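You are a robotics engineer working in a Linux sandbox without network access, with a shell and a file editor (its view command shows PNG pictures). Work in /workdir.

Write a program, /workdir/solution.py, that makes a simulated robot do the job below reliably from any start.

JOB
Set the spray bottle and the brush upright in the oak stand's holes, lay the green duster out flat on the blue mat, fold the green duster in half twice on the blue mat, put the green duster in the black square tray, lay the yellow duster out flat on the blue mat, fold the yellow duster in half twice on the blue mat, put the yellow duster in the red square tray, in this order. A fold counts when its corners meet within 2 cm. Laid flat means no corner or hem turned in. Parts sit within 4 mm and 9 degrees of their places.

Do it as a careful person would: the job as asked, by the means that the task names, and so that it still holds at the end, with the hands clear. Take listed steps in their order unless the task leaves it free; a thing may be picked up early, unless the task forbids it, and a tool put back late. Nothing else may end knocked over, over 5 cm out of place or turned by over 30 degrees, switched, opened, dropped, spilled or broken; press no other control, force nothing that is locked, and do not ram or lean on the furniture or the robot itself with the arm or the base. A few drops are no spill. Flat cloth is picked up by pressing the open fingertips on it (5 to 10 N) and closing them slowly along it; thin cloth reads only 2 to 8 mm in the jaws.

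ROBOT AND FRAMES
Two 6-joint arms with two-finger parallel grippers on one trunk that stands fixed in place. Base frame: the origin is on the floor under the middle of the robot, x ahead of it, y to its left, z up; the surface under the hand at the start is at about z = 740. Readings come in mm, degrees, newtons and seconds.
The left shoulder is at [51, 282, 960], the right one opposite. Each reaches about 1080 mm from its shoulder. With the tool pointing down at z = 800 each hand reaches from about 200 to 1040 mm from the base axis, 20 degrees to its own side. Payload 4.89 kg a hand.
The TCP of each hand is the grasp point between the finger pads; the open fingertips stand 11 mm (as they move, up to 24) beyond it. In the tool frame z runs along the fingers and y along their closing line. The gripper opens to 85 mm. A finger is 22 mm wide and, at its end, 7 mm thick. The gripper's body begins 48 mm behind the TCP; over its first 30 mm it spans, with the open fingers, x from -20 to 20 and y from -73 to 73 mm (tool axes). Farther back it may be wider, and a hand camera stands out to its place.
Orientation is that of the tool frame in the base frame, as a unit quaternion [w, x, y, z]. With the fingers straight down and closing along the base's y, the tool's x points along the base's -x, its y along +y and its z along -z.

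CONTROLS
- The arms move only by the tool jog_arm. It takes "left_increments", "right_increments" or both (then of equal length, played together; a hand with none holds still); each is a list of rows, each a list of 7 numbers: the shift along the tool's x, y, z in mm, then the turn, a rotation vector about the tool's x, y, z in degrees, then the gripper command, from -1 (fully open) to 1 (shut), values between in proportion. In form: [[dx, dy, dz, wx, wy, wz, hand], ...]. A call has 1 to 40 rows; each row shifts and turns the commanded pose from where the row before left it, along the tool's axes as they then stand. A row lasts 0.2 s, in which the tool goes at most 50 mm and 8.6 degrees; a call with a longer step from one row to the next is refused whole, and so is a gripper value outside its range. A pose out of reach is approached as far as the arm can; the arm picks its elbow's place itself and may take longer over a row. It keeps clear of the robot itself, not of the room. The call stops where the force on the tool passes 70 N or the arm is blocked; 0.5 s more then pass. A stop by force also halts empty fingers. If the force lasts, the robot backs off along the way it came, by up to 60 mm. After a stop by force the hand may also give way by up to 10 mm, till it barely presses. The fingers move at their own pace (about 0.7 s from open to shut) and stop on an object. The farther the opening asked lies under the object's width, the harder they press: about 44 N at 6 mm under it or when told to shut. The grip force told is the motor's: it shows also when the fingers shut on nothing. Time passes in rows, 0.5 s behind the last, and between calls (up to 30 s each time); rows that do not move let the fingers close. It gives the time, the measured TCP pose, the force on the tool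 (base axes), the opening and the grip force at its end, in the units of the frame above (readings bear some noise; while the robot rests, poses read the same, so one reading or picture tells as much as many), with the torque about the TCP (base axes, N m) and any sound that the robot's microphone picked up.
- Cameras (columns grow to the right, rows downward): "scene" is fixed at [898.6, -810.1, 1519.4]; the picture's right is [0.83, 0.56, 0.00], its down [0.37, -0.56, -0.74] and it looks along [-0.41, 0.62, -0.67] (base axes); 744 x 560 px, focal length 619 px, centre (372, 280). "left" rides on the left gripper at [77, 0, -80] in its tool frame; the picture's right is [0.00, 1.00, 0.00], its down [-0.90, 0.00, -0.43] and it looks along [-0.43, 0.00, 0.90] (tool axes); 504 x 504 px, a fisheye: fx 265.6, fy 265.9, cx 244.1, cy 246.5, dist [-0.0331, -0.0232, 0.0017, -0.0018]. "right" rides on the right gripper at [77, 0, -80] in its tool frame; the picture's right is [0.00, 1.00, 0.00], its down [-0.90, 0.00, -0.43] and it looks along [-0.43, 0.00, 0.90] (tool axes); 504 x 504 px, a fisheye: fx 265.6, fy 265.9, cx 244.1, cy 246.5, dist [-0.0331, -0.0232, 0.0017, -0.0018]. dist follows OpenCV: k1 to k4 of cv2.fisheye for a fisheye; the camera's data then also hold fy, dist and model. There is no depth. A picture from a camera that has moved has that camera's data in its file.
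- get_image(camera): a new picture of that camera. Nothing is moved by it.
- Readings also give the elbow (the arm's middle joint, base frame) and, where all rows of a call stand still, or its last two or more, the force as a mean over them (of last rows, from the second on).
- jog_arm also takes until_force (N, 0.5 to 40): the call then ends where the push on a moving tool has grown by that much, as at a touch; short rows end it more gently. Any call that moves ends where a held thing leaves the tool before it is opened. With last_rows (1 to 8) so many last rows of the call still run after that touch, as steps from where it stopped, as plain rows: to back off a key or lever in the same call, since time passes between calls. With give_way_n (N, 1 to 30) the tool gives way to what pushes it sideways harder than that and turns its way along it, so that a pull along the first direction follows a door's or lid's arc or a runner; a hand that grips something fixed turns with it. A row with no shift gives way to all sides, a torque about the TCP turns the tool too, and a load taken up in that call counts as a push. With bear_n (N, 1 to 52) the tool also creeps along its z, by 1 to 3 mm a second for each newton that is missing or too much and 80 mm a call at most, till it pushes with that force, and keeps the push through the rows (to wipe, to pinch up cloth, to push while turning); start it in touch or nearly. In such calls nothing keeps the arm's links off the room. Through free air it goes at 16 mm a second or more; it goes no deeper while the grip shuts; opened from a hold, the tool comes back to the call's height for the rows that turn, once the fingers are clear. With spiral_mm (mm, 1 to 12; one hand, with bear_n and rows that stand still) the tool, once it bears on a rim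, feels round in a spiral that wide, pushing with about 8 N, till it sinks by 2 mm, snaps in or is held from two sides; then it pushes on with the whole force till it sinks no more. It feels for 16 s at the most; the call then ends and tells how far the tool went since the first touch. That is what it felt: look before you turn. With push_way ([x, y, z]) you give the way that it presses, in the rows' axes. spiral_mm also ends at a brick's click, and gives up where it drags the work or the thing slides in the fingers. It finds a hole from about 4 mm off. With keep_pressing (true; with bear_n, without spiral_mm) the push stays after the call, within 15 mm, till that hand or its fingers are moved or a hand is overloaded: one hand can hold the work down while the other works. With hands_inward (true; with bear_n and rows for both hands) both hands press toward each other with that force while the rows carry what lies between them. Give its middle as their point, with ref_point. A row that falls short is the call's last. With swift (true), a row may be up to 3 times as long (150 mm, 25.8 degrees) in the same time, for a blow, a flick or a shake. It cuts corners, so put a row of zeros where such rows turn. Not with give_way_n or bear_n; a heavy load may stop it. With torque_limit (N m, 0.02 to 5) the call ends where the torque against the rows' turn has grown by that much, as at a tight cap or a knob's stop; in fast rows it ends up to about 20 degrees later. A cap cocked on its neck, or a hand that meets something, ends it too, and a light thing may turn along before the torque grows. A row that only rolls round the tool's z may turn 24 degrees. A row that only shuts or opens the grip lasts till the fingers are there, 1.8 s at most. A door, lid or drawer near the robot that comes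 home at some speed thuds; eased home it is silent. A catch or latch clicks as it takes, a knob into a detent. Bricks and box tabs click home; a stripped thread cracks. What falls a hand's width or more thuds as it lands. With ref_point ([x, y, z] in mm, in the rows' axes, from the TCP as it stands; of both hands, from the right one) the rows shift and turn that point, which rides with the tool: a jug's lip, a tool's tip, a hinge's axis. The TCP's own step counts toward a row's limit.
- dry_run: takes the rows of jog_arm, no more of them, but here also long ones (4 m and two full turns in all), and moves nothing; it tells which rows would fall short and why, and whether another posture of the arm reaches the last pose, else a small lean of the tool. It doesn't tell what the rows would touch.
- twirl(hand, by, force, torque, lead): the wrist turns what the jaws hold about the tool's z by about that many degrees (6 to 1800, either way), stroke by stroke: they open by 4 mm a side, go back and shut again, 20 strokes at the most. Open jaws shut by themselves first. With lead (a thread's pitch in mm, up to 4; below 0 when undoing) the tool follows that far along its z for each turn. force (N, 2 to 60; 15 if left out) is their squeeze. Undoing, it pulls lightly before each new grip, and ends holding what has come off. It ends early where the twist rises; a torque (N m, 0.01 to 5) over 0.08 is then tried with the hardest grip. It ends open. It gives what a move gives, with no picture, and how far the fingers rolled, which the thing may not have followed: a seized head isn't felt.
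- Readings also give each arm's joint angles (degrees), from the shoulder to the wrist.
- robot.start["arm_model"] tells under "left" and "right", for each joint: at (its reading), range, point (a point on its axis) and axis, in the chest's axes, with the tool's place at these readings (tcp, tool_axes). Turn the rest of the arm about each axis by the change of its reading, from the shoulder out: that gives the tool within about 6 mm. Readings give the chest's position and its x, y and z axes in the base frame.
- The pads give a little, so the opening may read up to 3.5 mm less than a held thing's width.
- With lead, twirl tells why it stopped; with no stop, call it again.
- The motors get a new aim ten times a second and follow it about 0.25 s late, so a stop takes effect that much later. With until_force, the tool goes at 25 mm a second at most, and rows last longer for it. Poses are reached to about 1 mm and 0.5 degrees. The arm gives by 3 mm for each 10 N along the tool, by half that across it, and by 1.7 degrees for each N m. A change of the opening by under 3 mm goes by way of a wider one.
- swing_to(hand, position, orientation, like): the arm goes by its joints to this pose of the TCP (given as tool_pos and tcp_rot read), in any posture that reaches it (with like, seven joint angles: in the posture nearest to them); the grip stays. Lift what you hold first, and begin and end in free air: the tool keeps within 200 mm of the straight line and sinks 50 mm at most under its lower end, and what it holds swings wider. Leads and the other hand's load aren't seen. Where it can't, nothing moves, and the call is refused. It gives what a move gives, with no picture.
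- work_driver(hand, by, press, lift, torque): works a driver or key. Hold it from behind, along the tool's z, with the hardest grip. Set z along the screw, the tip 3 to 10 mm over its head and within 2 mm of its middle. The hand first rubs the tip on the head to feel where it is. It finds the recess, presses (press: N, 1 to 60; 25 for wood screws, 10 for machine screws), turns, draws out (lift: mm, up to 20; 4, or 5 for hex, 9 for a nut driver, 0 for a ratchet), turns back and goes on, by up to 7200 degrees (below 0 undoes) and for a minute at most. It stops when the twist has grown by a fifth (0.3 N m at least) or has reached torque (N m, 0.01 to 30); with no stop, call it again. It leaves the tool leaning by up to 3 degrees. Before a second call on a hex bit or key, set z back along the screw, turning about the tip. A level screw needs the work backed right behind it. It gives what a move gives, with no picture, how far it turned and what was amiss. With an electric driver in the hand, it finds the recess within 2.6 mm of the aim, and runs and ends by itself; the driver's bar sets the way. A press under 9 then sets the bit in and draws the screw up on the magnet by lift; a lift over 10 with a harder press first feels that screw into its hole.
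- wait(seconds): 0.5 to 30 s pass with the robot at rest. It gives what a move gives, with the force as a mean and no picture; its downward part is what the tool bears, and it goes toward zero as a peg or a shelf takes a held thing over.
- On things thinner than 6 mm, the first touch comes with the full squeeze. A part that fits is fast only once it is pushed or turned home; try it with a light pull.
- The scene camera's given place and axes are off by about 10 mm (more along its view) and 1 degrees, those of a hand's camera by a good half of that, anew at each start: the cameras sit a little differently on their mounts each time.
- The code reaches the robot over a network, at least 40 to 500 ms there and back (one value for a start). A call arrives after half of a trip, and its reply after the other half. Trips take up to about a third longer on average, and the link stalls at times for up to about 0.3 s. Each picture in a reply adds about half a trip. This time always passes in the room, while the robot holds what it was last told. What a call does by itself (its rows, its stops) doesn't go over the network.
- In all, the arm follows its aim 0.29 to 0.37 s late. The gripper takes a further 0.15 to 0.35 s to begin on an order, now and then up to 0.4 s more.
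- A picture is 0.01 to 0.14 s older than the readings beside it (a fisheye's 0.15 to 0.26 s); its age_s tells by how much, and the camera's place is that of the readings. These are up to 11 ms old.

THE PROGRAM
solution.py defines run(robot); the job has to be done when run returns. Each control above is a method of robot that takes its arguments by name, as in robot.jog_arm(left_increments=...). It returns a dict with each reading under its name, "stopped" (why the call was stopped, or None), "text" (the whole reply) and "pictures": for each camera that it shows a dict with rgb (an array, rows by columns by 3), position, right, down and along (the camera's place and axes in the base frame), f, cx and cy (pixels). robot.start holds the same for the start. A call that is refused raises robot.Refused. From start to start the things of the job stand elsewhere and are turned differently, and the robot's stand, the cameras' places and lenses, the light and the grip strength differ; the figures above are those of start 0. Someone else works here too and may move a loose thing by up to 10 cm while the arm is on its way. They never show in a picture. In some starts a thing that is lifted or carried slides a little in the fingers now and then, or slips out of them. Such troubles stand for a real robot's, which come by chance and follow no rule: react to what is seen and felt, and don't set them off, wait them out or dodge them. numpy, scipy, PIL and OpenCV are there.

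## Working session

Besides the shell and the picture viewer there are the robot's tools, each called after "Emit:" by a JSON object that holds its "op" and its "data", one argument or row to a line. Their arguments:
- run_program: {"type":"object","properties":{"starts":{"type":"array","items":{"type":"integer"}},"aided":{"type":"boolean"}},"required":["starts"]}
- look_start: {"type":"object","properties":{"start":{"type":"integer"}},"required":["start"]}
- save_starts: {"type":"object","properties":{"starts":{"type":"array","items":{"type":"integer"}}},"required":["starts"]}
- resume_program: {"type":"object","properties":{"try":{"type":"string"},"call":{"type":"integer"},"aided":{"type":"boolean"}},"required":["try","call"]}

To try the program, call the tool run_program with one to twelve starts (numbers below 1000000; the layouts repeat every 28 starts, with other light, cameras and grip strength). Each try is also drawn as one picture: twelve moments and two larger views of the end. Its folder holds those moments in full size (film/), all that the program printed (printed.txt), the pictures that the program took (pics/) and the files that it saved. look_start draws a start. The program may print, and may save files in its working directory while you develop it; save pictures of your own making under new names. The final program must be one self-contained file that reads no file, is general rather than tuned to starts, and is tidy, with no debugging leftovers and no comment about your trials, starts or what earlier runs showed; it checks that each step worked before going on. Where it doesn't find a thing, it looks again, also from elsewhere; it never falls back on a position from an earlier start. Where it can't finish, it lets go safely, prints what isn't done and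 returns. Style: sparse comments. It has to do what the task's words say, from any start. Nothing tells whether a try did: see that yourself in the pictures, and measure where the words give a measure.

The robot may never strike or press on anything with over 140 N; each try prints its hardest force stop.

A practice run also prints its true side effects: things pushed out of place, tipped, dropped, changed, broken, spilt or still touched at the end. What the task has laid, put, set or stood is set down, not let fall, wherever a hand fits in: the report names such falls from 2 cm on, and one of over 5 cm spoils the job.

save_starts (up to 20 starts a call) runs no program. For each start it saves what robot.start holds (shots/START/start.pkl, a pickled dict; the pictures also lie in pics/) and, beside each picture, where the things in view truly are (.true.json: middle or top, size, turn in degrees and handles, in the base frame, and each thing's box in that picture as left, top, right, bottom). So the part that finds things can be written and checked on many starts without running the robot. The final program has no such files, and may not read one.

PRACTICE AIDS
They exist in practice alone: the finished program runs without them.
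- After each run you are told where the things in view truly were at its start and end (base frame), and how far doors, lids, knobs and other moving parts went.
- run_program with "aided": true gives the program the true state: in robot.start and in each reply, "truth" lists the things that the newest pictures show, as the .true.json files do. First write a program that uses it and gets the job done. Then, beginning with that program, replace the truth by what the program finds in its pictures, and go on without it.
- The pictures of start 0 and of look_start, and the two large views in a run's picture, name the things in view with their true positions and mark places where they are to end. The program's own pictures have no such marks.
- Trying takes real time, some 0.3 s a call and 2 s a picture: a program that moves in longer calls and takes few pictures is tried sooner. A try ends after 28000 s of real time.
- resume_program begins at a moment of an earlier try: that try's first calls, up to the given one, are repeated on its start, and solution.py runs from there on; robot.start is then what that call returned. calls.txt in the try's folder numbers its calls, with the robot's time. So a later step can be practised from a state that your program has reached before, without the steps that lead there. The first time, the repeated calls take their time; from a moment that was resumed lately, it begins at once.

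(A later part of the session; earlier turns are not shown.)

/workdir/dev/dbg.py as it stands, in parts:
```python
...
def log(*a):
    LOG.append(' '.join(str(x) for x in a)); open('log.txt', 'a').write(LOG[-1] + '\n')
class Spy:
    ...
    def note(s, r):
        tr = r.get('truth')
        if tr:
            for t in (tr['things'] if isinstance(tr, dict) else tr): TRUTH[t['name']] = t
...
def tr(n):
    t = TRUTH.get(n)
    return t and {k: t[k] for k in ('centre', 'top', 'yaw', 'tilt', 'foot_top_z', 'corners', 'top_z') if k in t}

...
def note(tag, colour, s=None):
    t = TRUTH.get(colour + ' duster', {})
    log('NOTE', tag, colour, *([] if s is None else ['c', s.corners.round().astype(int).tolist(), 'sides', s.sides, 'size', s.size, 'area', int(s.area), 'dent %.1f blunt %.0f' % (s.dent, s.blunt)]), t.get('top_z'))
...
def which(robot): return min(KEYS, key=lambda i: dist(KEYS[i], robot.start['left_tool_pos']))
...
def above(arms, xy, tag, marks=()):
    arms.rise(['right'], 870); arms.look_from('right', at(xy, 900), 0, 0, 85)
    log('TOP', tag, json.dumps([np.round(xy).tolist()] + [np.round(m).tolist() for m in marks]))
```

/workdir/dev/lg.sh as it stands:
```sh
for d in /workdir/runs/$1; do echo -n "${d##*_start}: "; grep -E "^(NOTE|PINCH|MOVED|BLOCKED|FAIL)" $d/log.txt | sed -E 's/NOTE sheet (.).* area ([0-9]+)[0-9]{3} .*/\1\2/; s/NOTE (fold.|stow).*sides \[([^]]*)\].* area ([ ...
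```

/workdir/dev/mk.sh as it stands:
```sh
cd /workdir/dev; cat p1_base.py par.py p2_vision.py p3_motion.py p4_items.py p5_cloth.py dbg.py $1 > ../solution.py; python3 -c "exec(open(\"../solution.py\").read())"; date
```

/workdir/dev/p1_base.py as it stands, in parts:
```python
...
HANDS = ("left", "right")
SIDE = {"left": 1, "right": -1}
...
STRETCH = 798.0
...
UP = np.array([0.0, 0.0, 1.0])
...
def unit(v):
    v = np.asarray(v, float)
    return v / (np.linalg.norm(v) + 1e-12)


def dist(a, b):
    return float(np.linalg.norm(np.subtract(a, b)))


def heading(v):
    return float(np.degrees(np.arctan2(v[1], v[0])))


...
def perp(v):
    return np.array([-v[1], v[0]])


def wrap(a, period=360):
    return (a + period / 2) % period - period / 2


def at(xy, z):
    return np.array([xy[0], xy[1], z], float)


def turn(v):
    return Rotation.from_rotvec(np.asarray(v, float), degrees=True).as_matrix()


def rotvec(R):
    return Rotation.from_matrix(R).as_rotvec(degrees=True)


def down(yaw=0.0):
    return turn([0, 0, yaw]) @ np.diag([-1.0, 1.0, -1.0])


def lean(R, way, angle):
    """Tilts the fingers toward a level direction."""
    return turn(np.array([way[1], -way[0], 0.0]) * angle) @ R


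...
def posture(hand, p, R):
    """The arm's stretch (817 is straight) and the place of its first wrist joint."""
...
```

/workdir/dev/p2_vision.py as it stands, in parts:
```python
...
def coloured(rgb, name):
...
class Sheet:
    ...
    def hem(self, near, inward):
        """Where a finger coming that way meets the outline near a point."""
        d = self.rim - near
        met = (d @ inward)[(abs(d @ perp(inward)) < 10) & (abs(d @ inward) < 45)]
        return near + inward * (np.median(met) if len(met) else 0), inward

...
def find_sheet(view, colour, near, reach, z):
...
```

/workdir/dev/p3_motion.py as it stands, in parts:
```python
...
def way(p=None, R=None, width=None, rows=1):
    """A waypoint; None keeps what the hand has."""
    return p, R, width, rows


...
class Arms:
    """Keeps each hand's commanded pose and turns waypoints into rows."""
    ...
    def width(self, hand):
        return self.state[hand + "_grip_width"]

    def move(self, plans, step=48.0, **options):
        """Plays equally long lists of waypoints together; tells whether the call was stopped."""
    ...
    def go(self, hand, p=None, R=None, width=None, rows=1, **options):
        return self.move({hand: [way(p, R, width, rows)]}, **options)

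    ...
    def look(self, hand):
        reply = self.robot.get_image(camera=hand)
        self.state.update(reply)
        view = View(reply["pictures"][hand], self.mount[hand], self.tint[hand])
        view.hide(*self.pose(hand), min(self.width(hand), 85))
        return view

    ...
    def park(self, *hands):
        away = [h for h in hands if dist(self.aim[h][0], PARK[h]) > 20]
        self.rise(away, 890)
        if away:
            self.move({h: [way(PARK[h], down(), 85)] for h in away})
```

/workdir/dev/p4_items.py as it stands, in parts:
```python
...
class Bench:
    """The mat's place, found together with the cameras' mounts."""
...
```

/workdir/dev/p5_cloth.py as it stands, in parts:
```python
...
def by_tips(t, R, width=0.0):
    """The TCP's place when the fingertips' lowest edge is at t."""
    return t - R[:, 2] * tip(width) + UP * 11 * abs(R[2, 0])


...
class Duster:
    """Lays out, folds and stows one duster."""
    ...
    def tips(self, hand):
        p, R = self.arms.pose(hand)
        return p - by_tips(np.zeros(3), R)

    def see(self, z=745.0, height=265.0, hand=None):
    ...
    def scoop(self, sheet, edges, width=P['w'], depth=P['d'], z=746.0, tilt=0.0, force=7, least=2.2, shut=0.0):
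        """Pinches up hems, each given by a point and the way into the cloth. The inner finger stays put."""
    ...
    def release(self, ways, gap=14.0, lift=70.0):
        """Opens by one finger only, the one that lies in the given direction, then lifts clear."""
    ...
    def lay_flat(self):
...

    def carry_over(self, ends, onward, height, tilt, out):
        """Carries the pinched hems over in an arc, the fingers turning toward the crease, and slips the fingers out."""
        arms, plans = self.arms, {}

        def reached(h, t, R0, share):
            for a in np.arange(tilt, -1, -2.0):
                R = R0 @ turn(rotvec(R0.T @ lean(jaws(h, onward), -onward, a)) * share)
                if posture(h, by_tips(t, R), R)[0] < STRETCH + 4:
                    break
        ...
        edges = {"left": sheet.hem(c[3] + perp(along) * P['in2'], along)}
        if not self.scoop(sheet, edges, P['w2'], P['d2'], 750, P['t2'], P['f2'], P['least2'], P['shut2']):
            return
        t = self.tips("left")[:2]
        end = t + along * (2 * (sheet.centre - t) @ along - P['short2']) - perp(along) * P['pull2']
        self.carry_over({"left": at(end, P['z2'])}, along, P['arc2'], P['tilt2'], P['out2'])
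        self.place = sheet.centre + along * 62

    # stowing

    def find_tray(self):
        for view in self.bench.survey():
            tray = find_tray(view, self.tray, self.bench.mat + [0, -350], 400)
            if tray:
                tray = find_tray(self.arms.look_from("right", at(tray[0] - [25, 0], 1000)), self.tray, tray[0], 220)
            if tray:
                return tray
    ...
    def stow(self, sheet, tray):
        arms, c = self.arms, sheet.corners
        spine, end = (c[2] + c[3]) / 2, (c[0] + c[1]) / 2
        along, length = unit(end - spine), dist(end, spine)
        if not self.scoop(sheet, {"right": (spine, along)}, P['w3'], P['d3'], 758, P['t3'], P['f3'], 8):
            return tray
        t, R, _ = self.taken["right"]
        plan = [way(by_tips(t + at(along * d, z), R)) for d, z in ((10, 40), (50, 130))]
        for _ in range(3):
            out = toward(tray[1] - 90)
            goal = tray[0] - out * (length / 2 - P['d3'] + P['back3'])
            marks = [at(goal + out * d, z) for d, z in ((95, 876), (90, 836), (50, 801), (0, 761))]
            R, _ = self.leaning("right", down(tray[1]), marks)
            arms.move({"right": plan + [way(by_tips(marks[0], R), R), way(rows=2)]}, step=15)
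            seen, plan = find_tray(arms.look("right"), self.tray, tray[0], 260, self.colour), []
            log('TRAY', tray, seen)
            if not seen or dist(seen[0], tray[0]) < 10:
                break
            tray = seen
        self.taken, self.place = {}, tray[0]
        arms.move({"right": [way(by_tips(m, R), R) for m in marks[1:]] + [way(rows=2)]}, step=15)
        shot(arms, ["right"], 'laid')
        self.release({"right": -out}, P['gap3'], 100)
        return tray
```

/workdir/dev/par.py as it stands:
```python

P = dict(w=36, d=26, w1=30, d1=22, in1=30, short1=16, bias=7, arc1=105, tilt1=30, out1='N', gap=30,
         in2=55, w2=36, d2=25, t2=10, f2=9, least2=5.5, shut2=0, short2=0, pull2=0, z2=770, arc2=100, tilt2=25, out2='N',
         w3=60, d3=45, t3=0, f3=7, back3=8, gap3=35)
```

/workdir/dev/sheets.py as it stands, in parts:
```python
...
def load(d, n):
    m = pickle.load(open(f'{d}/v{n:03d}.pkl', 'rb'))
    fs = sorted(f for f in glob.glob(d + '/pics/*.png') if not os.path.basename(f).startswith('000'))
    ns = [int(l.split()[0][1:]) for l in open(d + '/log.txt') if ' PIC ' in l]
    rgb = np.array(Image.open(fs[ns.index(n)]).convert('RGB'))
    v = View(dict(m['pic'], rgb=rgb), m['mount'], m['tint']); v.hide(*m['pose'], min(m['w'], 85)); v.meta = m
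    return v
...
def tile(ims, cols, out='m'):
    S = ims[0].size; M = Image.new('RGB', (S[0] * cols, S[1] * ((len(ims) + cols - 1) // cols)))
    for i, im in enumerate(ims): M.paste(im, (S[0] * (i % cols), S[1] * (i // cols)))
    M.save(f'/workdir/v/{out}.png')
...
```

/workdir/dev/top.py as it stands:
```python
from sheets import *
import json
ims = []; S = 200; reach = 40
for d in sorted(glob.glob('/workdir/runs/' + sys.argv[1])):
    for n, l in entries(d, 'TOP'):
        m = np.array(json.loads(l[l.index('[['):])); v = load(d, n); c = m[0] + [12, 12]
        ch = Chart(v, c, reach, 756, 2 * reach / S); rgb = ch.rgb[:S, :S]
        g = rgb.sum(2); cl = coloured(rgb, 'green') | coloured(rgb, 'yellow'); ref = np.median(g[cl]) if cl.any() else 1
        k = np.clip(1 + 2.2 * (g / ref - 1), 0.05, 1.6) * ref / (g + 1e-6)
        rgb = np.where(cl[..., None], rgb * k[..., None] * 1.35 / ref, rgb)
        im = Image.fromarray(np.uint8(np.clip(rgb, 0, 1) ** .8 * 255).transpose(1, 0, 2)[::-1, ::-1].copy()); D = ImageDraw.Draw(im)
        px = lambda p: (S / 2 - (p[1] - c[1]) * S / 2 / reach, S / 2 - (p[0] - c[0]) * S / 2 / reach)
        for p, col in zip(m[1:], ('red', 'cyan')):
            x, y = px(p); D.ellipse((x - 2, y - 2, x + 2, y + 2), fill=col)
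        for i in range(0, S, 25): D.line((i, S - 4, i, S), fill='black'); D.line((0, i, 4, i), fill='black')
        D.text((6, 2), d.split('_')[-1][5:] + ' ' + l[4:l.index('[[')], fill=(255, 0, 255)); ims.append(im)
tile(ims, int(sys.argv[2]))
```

View /workdir/v/m.png

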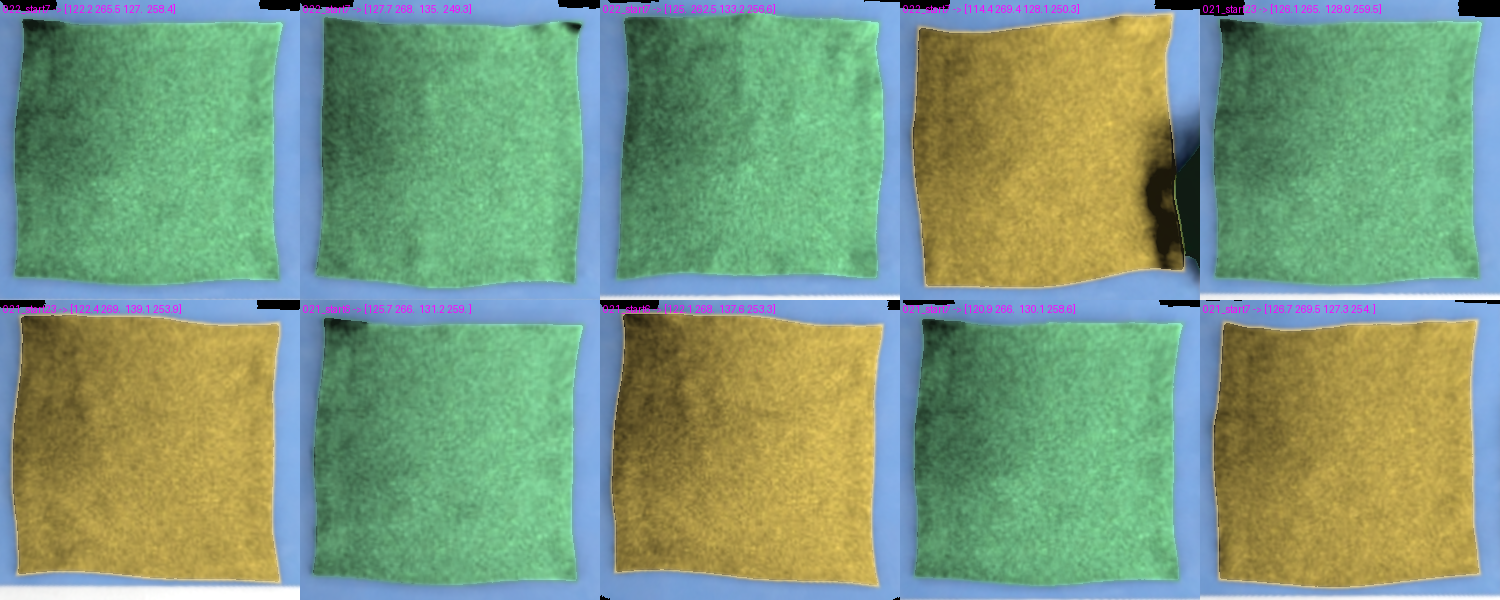

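```bash
cd /workdir/dev; python3 - <<'E'
s=open('p5_cloth.py').read()
a=s.index("    def carry_over("); b=s.index("    # stowing")
new='''    def crease(self, hand, corner, onward, outward):
        """The lower corner beside a hand that holds the upper hem, and the crease's distance from it."""
        sheet = find_sheet(self.arms.look(hand), self.colour, corner - onward * 60, 130, 746)
        near = sheet.rim[np.linalg.norm(sheet.rim - corner, axis=1) < 60] if sheet else []
        if not len(near):
            return corner, None
        score = near @ (onward + outward)
        corner = near[score > score.max() - 0.8].mean(0)
        back, inside = (corner - sheet.rim) @ onward, (corner - sheet.rim) @ outward
        back = back[(abs(inside - 18) < 8) & (back > 85)]
        return corner, np.median(back) if len(back) else None

    def carry_over(self, folds, onward, height, span, tilt):
        """Carries the pinched hems over, anew till the crease is in the middle; each hand has an end, a corner and a side."""
        arms = self.arms

        def reached(h, t, R):
            for a in range(0, 46, 2):
                Q = lean(R, unit(t[:2] - [60, 420 * SIDE[h]]), a)
                if posture(h, by_tips(t, Q), Q)[0] < STRETCH + 4:
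                    break
            return by_tips(t, Q), Q

        def arc(h, angles):
            start, R, _ = self.taken[h]
            start, end = start + at(slid[h], 0), folds[h][0] + at(slid[h] - onward * P['k2'] * extra[h], 0)
            return [way(*reached(h, start + (end - start) * (1 - np.cos(a)) / 2 + UP * (height - extra[h]) * np.sin(a),
                                 R @ turn(rotvec(R.T @ jaws(h, onward)) * min(1, a / 2)))) for a in np.radians(angles)]

        slid, extra = {h: np.zeros(2) for h in folds}, {h: 0.0 for h in folds}
        first = 12
        for attempt in range(4):
            arms.move({h: arc(h, np.arange(first, 181, 12)) + [way(rows=2)] for h in folds})
            seen = {h: self.crease(h, folds[h][1] + slid[h], onward, folds[h][2]) for h in folds}
            log('CREASE', *[f'{h[0]} extra {extra[h]:.1f} slid {c - folds[h][1]} span {s and round(s, 1)}' for h, (c, s) in seen.items()])
            misses = {h: 0 if s is None else span[h] - s for h, (_, s) in seen.items()}
            if 'probe' in P:
                if attempt == len(P['probe']):
                    break
                misses = {h: P['probe'][attempt] - extra[h] for h in folds}
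            elif attempt == 3 or max(abs(m) for m in misses.values()) < P['tol']:
                break
            arms.move({h: arc(h, np.arange(168, 59, -12)) for h in folds})
            first = 60
            for h in folds:
                extra[h] += np.clip(misses[h], -12, 12)
                slid[h] = seen[h][0] - folds[h][1] + onward * P['slide']
        plans, gap = {}, P['gap']
        for h in folds:
            end = self.tips(h)
            for a in np.arange(tilt, -1, -2.0):
                R = lean(jaws(h, onward), -onward, a)
                if posture(h, by_tips(end, R), R)[0] < STRETCH + 4:
                    break
            t = end + at(onward * gap / 2, gap * np.sin(np.radians(a)) / -2 * P['dip'] + 3)
            plans[h] = [way(*reached(h, end, R), rows=4)] + [way(*reached(h, t + at(onward * on, up), R), arms.width(h) + gap, rows)
                                                             for on, up, rows in ((0, 0, 5), (15, 25, 3), (15, 70, 2))] + [way(rows=1)]
        arms.move(plans)
        for h in folds:
            arms.look(h); log('SHOT', 'out2', h)
        self.taken = {}

    def fold_first(self, sheet):
        c = sheet.corners
        far, near = unit(c[2] - c[1]), unit(c[3] - c[0])
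        edges = {"left": sheet.hem(c[2] - far * P['in1'], perp(far)), "right": sheet.hem(c[1] + far * P['in1'], perp(far))}
        if not self.scoop(sheet, edges, P['w1'], P['d1']):
            return
        half = dist(self.tips("left"), self.tips("right")) / 2
        middle = (c[0] + c[3]) / 2 - near * P['bias']
        short = {h: P['short1'] + (self.tips(h)[:2] - c[1]) @ perp(far) for h in HANDS}
        folds = {h: (at(middle + near * SIDE[h] * half - perp(near) * short[h], 762), corner, near * SIDE[h])
                 for h, corner in zip(HANDS, (c[3], c[0]))}
        self.carry_over(folds, perp(near), P['arc1'], P['span1'], P['tilt1'])
        self.place = (c[0] + c[3]) / 2 - perp(near) * 62

    def fold_second(self, sheet):
        c = sheet.corners
        along = unit(c[1] - c[2])
        edges = {"left": sheet.hem(c[3] + perp(along) * P['in2'], along)}
        if not self.scoop(sheet, edges, P['w2'], P['d2'], 750, P['t2'], P['f2'], P['least2'], P['shut2']):
            return
        t = self.tips("left")[:2]
        end = t + along * (2 * (sheet.centre - t) @ along - P['short2']) - perp(along) * P['pull2']
        self.carry_over({"left": (at(end, P['z2']), c[0], -perp(along))}, along, P['arc2'], P['span2'], P['tilt2'])
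        self.place = sheet.centre + along * 62

'''
s=s[:a]+new+s[b:]
old=s[s.index("        arms.move({\"right\": [way(by_tips(m, R), R) for m in marks[1:]]"):s.index("        self.release({\"right\": -out}")]
s=s.replace(old,'''        arms.move({"right": [way(by_tips(m, Q), Q) for m, Q in zip(marks[1:], [R, R] + [lean(R, out, P['lean3'])] * 3)] + [way(rows=2)]}, step=15)
        if P['press3']:
            arms.go("right", rows=6, bear_n=P['press3'])
''')
s=s.replace("marks = [at(goal + out * d, z) for d, z in ((95, 876), (90, 836), (50, 801), (0, 761))]","marks = [at(goal + out * d, z) for d, z in P['lay3']]")
open('p5_cloth.py','w').write(s)
E
grep -n "slope" old_p5.py | head -3
cat >> par.py <<'E'
P.update(k2=1.5, tol=2.0, slide=0, dip=1, span1=dict(left=126, right=126), span2=dict(left=130), lean3=0, press3=0,
         lay3=((95, 876), (90, 836), (50, 801), (0, 761)))

E
python3 - <<'E'
exec(open('/workdir/dev/p1_base.py').read())
def jaws(hand, along):
    liked = -45 * SIDE[hand]
    return down(liked + wrap(heading(along) - 90 - liked, 180))
on=np.array([-1.,0]); R=lean(jaws('left',on),-on,30); print(R[:,2], R[2,1]*np.sign(R[:2,1]@-on))
E
```

```text
[ 0.5        0.        -0.8660254] 0.49999999999999994
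```

```bash
cd /workdir/dev; sed -i "s| / -2 \* P\['dip'\] + 3| / 2 + 3|" p5_cloth.py
cat > m_cloth.py <<'E'
DRAG = dict(lay3=((115, 876), (110, 836), (60, 795), (25, 768), (0, 759)), press3=4)
LEAN = dict(lean3=20)
VAR = {23: dict(DRAG), 13: dict(LEAN), 3: dict(DRAG, in1=16), 6: dict(LEAN, in1=16)}
COLS = (('green', 'black'), ('yellow', 'red'))
def run(robot):
    P.update(probe=(6, 0)); P.update(VAR.get(which(robot), {})); log('PAR', P)
    arms = Arms(Spy(robot))
    bench = Bench(arms)
    for colour, tray in COLS:
        try:
            d = Duster(arms, bench, colour, tray)
            s = s0 = d.lay_flat()
            d.fold_first(s)
            s = s1 = d.see(750, 240); note('fold1', colour, s)
            d.fold_second(s)
            t = d.find_tray()
            s = d.see(758, 195, 'right'); note('fold2', colour, s)
            above(arms, s1.corners[0], 'mat', [s0.corners[0], s1.corners[0]])
            d.stow(s, t)
            s = d.see(760, 195, 'right'); note('stow', colour, s); log('tray', t, tr('duster tray ' + tray))
            above(arms, s.corners[0], 'tray')
        except (Unfinished, Blocked) as e:
            print('FAIL', e); log('FAIL', e); break
    arms.park(*HANDS)
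E
sh mk.sh m_cloth.py
```

```text
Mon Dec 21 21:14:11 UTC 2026
```

Emit:
{"op": "run_program", "data": {
  "starts": [23,13,3,6],
  "aided": true
}}

```text
start 23: the program ran to its end; ended at 418 s after 193 calls; force stops 0; side effects: none; picture: runs/023_start23/film.png
truly, at the start (base frame, mm): oak stand middle [743.0, -518.0, 756.0], turned 179.0 degrees; spray bottle middle [854.0, -437.0, 790.0], turned -143.0 degrees; dusting brush middle [701.0, -449.0, 780.0], turned -20.0 degrees; green duster middle [734.0, 358.0, 751.0]; blue mat top [835.0, -5.0, 742.0], turned -90.0 degrees; duster tray black top [723.0, -304.0, 744.0], turned -84.0 degrees; yellow duster middle [1023.0, 313.0, 753.0]; duster tray red top [965.0, -291.0, 744.0], turned -83.0 degrees; square tray middle [723.0, -304.0, 750.0], turned -84.0 degrees; square tray middle [965.0, -291.0, 750.0], turned -83.0 degrees
truly, at the end (base frame, mm): oak stand middle [743.0, -518.0, 756.0], turned 179.0 degrees; spray bottle middle [854.0, -437.0, 790.0], turned -143.0 degrees; dusting brush middle [701.0, -449.0, 780.0], turned -20.0 degrees; green duster middle [723.0, -304.0, 760.0]; blue mat top [835.0, -5.0, 742.0], turned -90.0 degrees; duster tray black top [723.0, -304.0, 744.0], turned -84.0 degrees; yellow duster middle [966.0, -294.0, 759.0]; duster tray red top [965.0, -291.0, 744.0], turned -83.0 degrees

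start 13: the program ran to its end; ended at 403 s after 189 calls; force stops 0; side effects: none; picture: runs/023_start13/film.png
truly, at the start (base frame, mm): oak stand middle [979.0, -520.0, 756.0], turned 66.0 degrees; spray bottle middle [811.0, -515.0, 790.0], turned 94.0 degrees; dusting brush middle [734.0, -461.0, 780.0], turned -69.0 degrees; green duster middle [716.0, 314.0, 751.0]; blue mat top [835.0, -5.0, 742.0], turned -90.0 degrees; duster tray black top [726.0, -300.0, 744.0], turned -95.0 degrees; yellow duster middle [982.0, 350.0, 753.0]; duster tray red top [955.0, -321.0, 744.0], turned -77.0 degrees; square tray middle [726.0, -300.0, 750.0], turned -95.0 degrees
truly, at the end (base frame, mm): oak stand middle [979.0, -520.0, 756.0], turned 66.0 degrees; spray bottle middle [811.0, -515.0, 790.0], turned 94.0 degrees; dusting brush middle [734.0, -461.0, 780.0], turned -69.0 degrees; green duster middle [730.0, -293.0, 757.0]; blue mat top [835.0, -5.0, 742.0], turned -90.0 degrees; duster tray black top [726.0, -296.0, 744.0], turned -94.0 degrees; yellow duster middle [953.0, -317.0, 759.0]; duster tray red top [954.0, -319.0, 744.0], turned -77.0 degrees

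start 3: the program ran to its end; ended at 393 s after 185 calls; force stops 0; side effects: none; picture: runs/023_start3/film.png
truly, at the start (base frame, mm): oak stand middle [765.0, -453.0, 756.0], turned 174.0 degrees; spray bottle middle [628.0, -413.0, 790.0], turned 136.0 degrees; dusting brush middle [762.0, -379.0, 780.0], turned -47.0 degrees; green duster middle [672.0, 395.0, 751.0]; blue mat top [785.0, 45.0, 742.0], turned -90.0 degrees; duster tray black top [679.0, -232.0, 744.0], turned -89.0 degrees; yellow duster middle [955.0, 356.0, 753.0]; duster tray red top [915.0, -266.0, 744.0], turned -104.0 degrees; square tray middle [679.0, -232.0, 750.0], turned -89.0 degrees; square tray middle [915.0, -266.0, 750.0], turned -104.0 degrees
truly, at the end (base frame, mm): oak stand middle [765.0, -453.0, 756.0], turned 174.0 degrees; spray bottle middle [628.0, -413.0, 790.0], turned 136.0 degrees; dusting brush middle [762.0, -379.0, 780.0], turned -47.0 degrees; green duster middle [684.0, -228.0, 759.0]; blue mat top [785.0, 45.0, 742.0], turned -90.0 degrees; duster tray black top [679.0, -230.0, 744.0], turned -89.0 degrees; yellow duster middle [890.0, -197.0, 764.0]; duster tray red top [922.0, -246.0, 744.0], turned -103.0 degrees

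start 6: the program ran to its end; ended at 416 s after 203 calls; force stops 0; side effects: none; picture: runs/023_start6/film.png
truly, at the start (base frame, mm): oak stand middle [776.0, -469.0, 756.0], turned 163.0 degrees; spray bottle middle [504.0, -462.0, 790.0], turned 164.0 degrees; dusting brush middle [564.0, -474.0, 780.0], turned -70.0 degrees; green duster middle [582.0, 394.0, 751.0]; blue mat top [685.0, 45.0, 742.0], turned -90.0 degrees; duster tray black top [573.0, -279.0, 744.0], turned -89.0 degrees; yellow duster middle [832.0, 382.0, 753.0]; duster tray red top [779.0, -281.0, 744.0], turned -81.0 degrees; square tray middle [573.0, -279.0, 750.0], turned -89.0 degrees; square tray middle [779.0, -281.0, 750.0], turned -81.0 degrees
truly, at the end (base frame, mm): oak stand middle [776.0, -469.0, 756.0], turned 163.0 degrees; spray bottle middle [504.0, -462.0, 790.0], turned 164.0 degrees; dusting brush middle [564.0, -474.0, 780.0], turned -70.0 degrees; green duster middle [571.0, -269.0, 759.0]; blue mat top [685.0, 45.0, 742.0], turned -90.0 degrees; duster tray black top [573.0, -273.0, 744.0], turned -89.0 degrees; yellow duster middle [777.0, -272.0, 759.0]; duster tray red top [779.0, -276.0, 744.0], turned -81.0 degrees; square tray middle [573.0, -273.0, 750.0], turned -89.0 degrees
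```

```bash
cd /workdir/dev; for s in 13 23 3 6; do echo == $s; grep -hE "^(CREASE|NOTE fold|NOTE stow|PINCH)" ../runs/023_start$s/log.txt | sed -E 's/ c \[\[.*sides//; s/size.*area/A/; s/dent.*//; s/CREASE //; s/extra /e/g; s/slid //g; s/span //g; s/NOTE //; s/  +/ /g' | tr '\n' '|' | sed -E 's/\|(fold1|fold2|stow) ([^|]*)\|/ \1 \2\n/g'; done; python3 cor.py '023*' 'SHOT out2' 8
```

```text
== 13
PINCH [5.0, 4.3]|PINCH [4.1, 3.9]|l e0.0 [ 5. -5.2] 126.1 r e0.0 [ 9. -2.2] 130.9|l e6.0 [ 6.5 -5. ] 130.6 r e6.0 [ 6. -1.5] 138.9|l e0.0 [ 6.5 -5.2] 129.0 r e0.0 [ 6. -1.7] 132.9 fold1 green [121.6 267.5 121.3 264. ] A 33136 
PINCH [7.4]|l e0.0 [-0.1 4. ] 131.0|l e6.0 [-0.2 3. ] 140.0|l e0.0 [-0.3 3. ] 133.0 fold2 green [125.4 141. 130. 133.1] A 17624 
PINCH [11.7] stow green [125.4 137.2 129.1 137.3] A 18184 
PINCH [6.7]|PINCH [6.1, 3.0]|PINCH [4.9, 4.8]|l e0.0 [ 2. -1.4] 128.1 r e0.0 [3. 0.6] 127.9|l e6.0 [ 2. -1.7] 132.1 r e6.0 [3. 0.3] 134.9|l e0.0 [ 2.5 -1.6] 127.6 r e0.0 [ 3. -0.1] 130.9 fold1 yellow [119. 269. 125.4 253.8] A 32857 
PINCH [6.3]|l e0.0 [-6.4 9. ] 123.9|l e6.0 [-1.9 2. ] 137.9|l e0.0 [-1.3 3. ] 130.9 fold2 yellow [124.2 140.1 132. 131.6] A 17569 
PINCH [11.1] stow yellow [122.4 133.1 118.1 133.6] A 17125 
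== 23
PINCH [5.8, 7.3]|PINCH [2.8, 4.7]|l e0.0 [ 7.5 -3.2] 127.4 r e0.0 [ 4. -0.7] 129.1|l e6.0 [ 5.5 -3.8] 129.9 r e6.0 [ 4.5 -0.8] 134.6|l e0.0 [ 5.5 -3.5] 128.4 r e0.0 [ 5. -2.] 129.6 fold1 green [122.5 266.5 129.8 256. ] A 32723 
PINCH [6.1]|l e0.0 [-0.7 4.5] 131.8|l e6.0 [-0.9 3.5] 145.2|l e0.0 [-1.1 3.5] 133.2 fold2 green [125.4 139. 127.5 132.5] A 17351 
PINCH [11.4] stow green [128.5 135.8 121.5 130.2] A 17260 
PINCH [4.2]|PINCH [3.9, 3.8]|PINCH [5.3, 4.6]|l e0.0 [ 1. -0.5] 126.9 r e0.0 [3. 0.5] 117.1|l e6.0 [ 1. -1.1] 129.9 r e6.0 [3. 0.9] 124.6|l e0.0 [ 1. -0.6] 126.9 r e0.0 [3. 0.4] 120.1 fold1 yellow [117.6 269. 127.6 243.5] A 31764 
PINCH [6.7]|l e0.0 [1.6 1.5] 134.9|l e6.0 [1.7 1.5] 138.4|l e0.0 [1.8 0.5] 130.5 fold2 yellow [126.6 136. 129.2 123.1] A 16859 
PINCH [13.0] stow yellow [129.1 132.2 121.5 127.1] A 16623 
== 3
PINCH [4.1, 4.4]|PINCH [2.7, 3.1]|l e0.0 [ 4. -4.9] 129.4 r e0.0 [0. 0.] None|l e6.0 [ 4.5 -5.3] 131.7 r e6.0 [0. 0.] None|l e0.0 [ 5. -4.8] 128.9 r e0.0 [0. 0.] None fold1 green [120.6 268.5 120.9 264.5] A 33135 
PINCH [8.2]|l e0.0 [1.1 4. ] 135.0|l e6.0 [1.2 3. ] 144.0|l e0.0 [1.3 4. ] 135.0 fold2 green [126.2 139.6 130. 133.8] A 17601 
PINCH [13.2] stow green [129.5 136.5 126.5 133.3] A 17732 
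PINCH [4.0]|PINCH [3.1, 3.8]|PINCH [4.0, 4.9]|l e0.0 [-0. -0.9] 130.0 r e0.0 [0. 0.] None|l e6.0 [-0.5 -1.3] 130.5 r e6.0 [0. 0.] None|l e0.0 [-1. -1.6] 127.5 r e0.0 [0. 0.] None fold1 yellow [124.7 268.2 127.2 255.2] A 32646 
PINCH [5.1] fold2 yellow [120.1 259.2 123.3 247.3] A 30283 
PINCH [9.3] stow yellow [163.7 91.2 206.2 98.7] A 19688 
== 6
PINCH [5.2, 5.6]|PINCH [3.8, 3.1]|l e0.0 [ 9. -3.2] 120.2 r e0.0 [0. 0.] None|l e6.0 [10. -3.3] 127.2 r e6.0 [0. 0.] None|l e0.0 [11. -4.5] 120.3 r e0.0 [0. 0.] None fold1 green [125.8 270. 133.2 250.6] A 33508 
PINCH [6.8]|l e0.0 [ 3.1 -5.6] 144.8|l e6.0 [ 3.2 -4.1] 146.8|l e0.0 [ 1.3 -1.7] 139.2 fold2 green [137.2 135. 125.8 132.3] A 17719 
PINCH [12.0] stow green [131.6 128.8 116.1 131.1] A 16745 
PINCH [5.9, 5.2]|PINCH [6.5, 5.7]|PINCH [3.7, 5.8]|l e0.0 [ 3. -2.5] 124.1 r e0.0 [0. 0.] None|l e6.0 [ 3. -2.9] 130.1 r e6.0 [0. 0.] None|l e0.0 [ 4. -3.4] 125.6 r e0.0 [0. 0.] None fold1 yellow [124. 271.5 128.8 256.1] A 33858 
PINCH [6.9]|l e0.0 [-0.6 6. ] 135.8|l e6.0 [-1.1 7. ] 140.9|l e0.0 [-1.7 11. ] 138.8 fold2 yellow [125.6 137. 131.5 128.6] A 17706 
PINCH [11.7] stow yellow [124. 125.7 129.5 123.6] A 16617 
```

View /workdir/v/m.png

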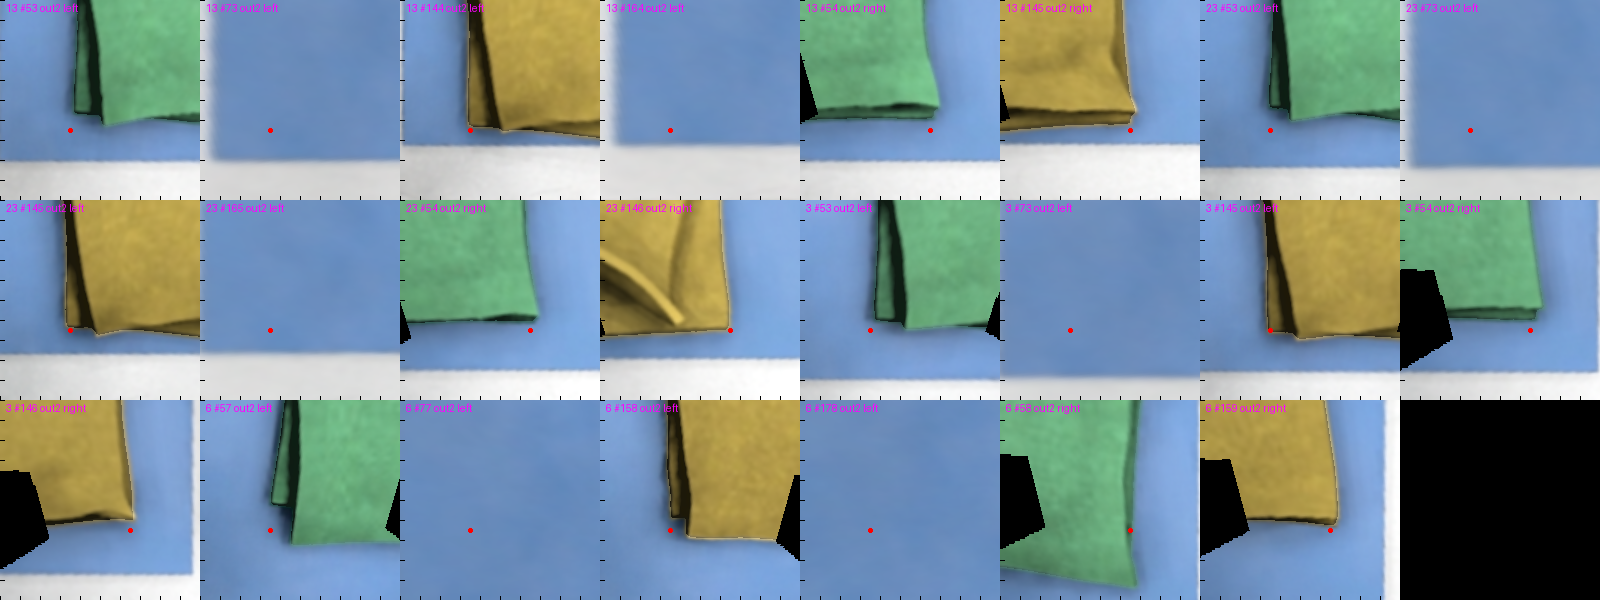

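```bash
cd /workdir/dev; python3 - <<'E'
from sheets import *
ims=[]
for d in sorted(glob.glob('/workdir/runs/023*')):
    ns=[(int(l.split()[0][1:]),l) for l in open(d+'/log.txt') if ' PIC ' in l and 'crease' in l and 'fold_first' in l]
    for i in (4,5,10,11):
        n=ns[i][0]; v=load(d,n)
        rgb=v.rgb; g=rgb.sum(2); cl = coloured(rgb, 'green') | coloured(rgb, 'yellow'); ref=np.median(g[cl])
        im=Image.fromarray(np.uint8(np.clip(rgb*1.3/ref,0,1)**.9*255)).crop((150,170,350,350)).resize((300,270),Image.LANCZOS)
        ImageDraw.Draw(im).text((3,3),f'{d[-2:]} #{n} {v.meta["hand"]}',fill=(255,0,255)); ims.append(im)
tile(ims,4,'n')
E
python3 top.py '023*' 8
```

```text
(no output)
```

View /workdir/v/n.png

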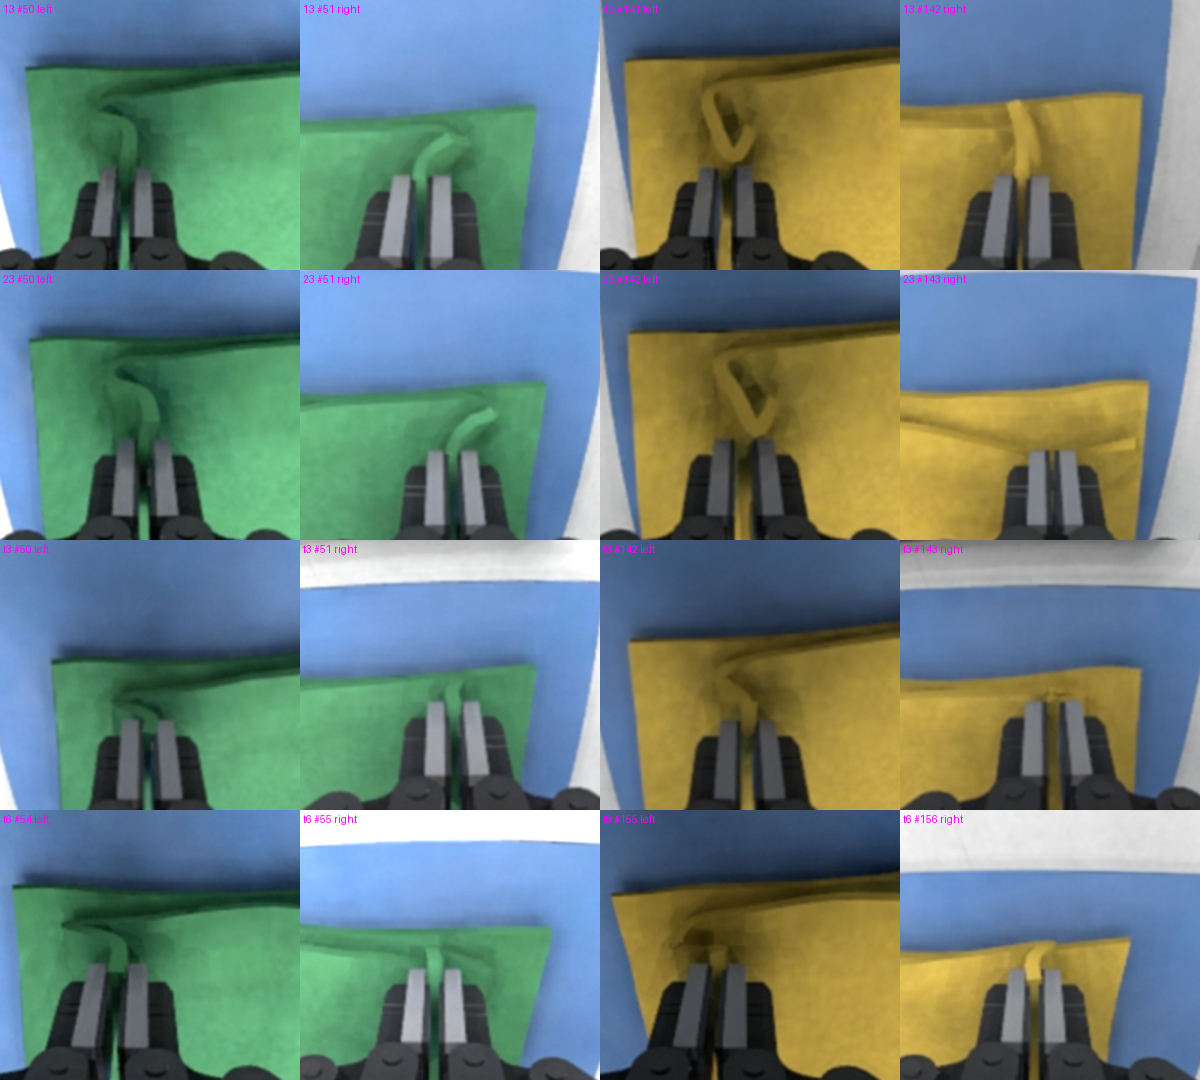

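View /workdir/v/m.png

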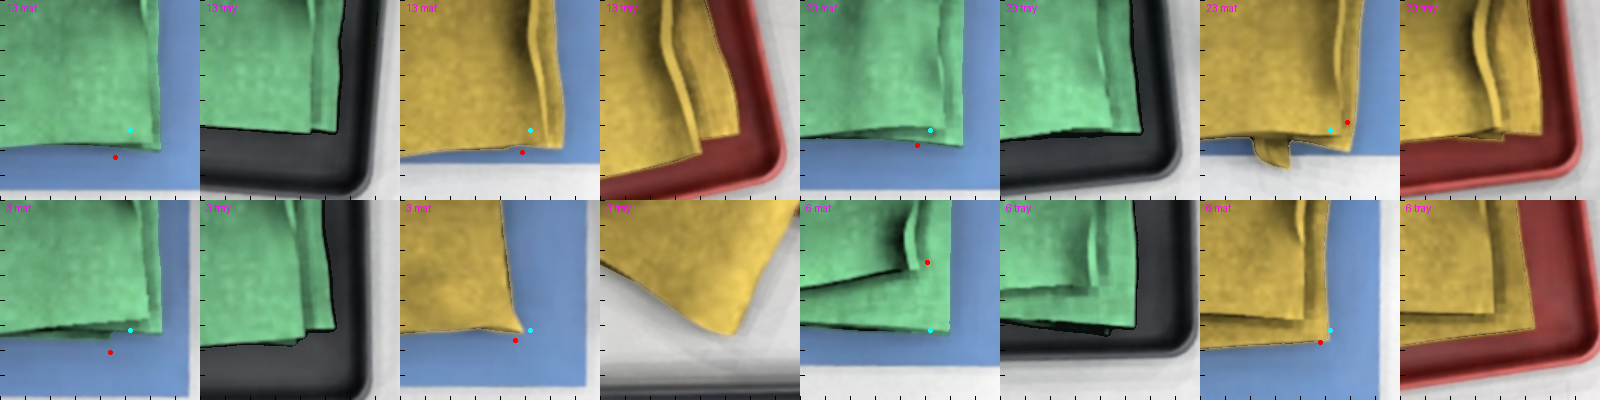

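```bash
cd /workdir/dev; python3 - <<'E'
from sheets import *
np.set_printoptions(precision=1,suppress=True)
for d in sorted(glob.glob('/workdir/runs/023*')+glob.glob('/workdir/runs/021*')):
    last=None; out=[]
    for l in open(d+'/log.txt'):
        if ' PIC ' in l:
            n=int(l.split()[0][1:])
            if 'scoop' in l and 'fold_first' in l:
                v=load(d,n); s0=find_sheet(load(d,last),col,c.mean(0),420,745)
                far=unit(c[2]-c[1]); p,_=s0.hem(c[1]+far*30,perp(far))
                s1=find_sheet(v,col,p,100,745); q,_=s1.hem(p+far*-15,perp(far)); p,_=s0.hem(p+far*-15,perp(far))
                out.append(f'{col[0]} {(q-p)[0]:.1f} sides {s0.sides}')
            cur=n
        if l.startswith('NOTE sheet'): last=cur; col=l.split()[2]; c=np.array(eval(re.search(r' c (\[\[.*?\]\])', l).group(1)))
    print(d[-11:],*out)
E
grep -E "scoop.*fold_first" ../runs/023_start6/log.txt | head -5 | cut -c1-200;  grep -E "scoop.*fold_first" ../runs/023_start23/log.txt | tail -5 | cut -c1-200
```

```text
021_start10 g -2.0 sides [256. 258. 257. 261.] y -0.4 sides [251.4 250.4 252.8 256.3]
021_start13 g -2.9 sides [256.  259.  258.1 262. ] y -4.0 sides [259. 258. 261. 257.]
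021_start23 g -2.1 sides [255.5 259.  258.  260.5] y 0.0 sides [256.5 254.6 256.  258.1]
/021_start3 g -1.9 sides [257.  260.5 257.  260.5] y -2.9 sides [253.  250.6 255.5 256.1]
/021_start6 g -0.3 sides [255.1 256.1 256.2 261.1] y -0.3 sides [258.  255.8 256.6 259.3]
/021_start7 g -2.1 sides [255.5 257.5 257.1 261. ] y -1.0 sides [251.5 248.5 254.5 255.6]
023_start13 g -3.0 sides [257.  260.  258.1 262. ] y -1.0 sides [253.  247.5 252.8 257. ]
023_start23 g -1.0 sides [255. 259. 257. 261.] y -0.9 sides [254.  250.5 253.5 255. ]
/023_start3 g -1.9 sides [256.  259.1 258.6 260.5] y 0.0 sides [253.  250.5 254.6 256. ]
/023_start6 g -0.0 sides [254.6 256.  254.7 260. ] y -0.5 sides [257. 255. 256. 258.]
#40 t=88.3 scoop:790<fold_first:996  | l [769.7, 141.1, 827.7] F[-0.2, -0.2, 0.0] w30.6 | r [764.8, -78.1, 830.0] F[0.1, -0.3, 1.4] w29.3  
#41 PIC right scoop:791<fold_first:996
#42 t=90.0 scoop:795<fold_first:996  | l [771.4, 141.6, 779.6] F[-0.3, 0.3, -0.3] w30.6 | r [765.4, -79.2, 781.3] F[-0.3, -0.1, 0.5] w29.3  
#43 t=92.4 scoop:796<fold_first:996 {'bear_n': 7} | l [771.2, 142.1, 768.3] F[-1.0, 0.6, 7.4] w30.9 | r [765.5, -78.9, 768.5] F[1.1, 0.3, 8.1] w30.1  
#44 t=94.9 scoop:797<fold_first:996 {'bear_n': 7} | l [759.5, 142.0, 769.0] F[0.7, 0.0, 6.8] w3.8 | r [752.7, -78.0, 769.7] F[2.2, -0.3, 6.7] w3.1  
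#128 t=290.8 scoop:790<fold_first:996  | l [879.4, 85.9, 828.1] F[0.3, -0.5, 0.5] w29.5 | r [883.6, -105.9, 828.6] F[1.0, -0.3, 0.7] w30.0  
#129 PIC right scoop:791<fold_first:996
#130 t=292.8 scoop:795<fold_first:996  | l [879.5, 86.0, 782.1] F[0.6, -1.0, -0.1] w29.5 | r [885.1, -107.4, 781.4] F[0.3, 0.2, -0.2] w30.0  
#131 t=295.5 scoop:796<fold_first:996 {'bear_n': 7} | l [879.3, 85.8, 768.4] F[0.6, 1.5, 5.8] w30.0 | r [885.3, -107.6, 768.4] F[-0.8, 0.3, 6.9] w30.4  
#132 t=298.2 scoop:797<fold_first:996 {'bear_n': 7} | l [867.0, 85.9, 769.3] F[1.9, -0.5, 7.2] w5.3 | r [872.6, -107.0, 769.2] F[1.6, -0.1, 6.3] w4.6  
```

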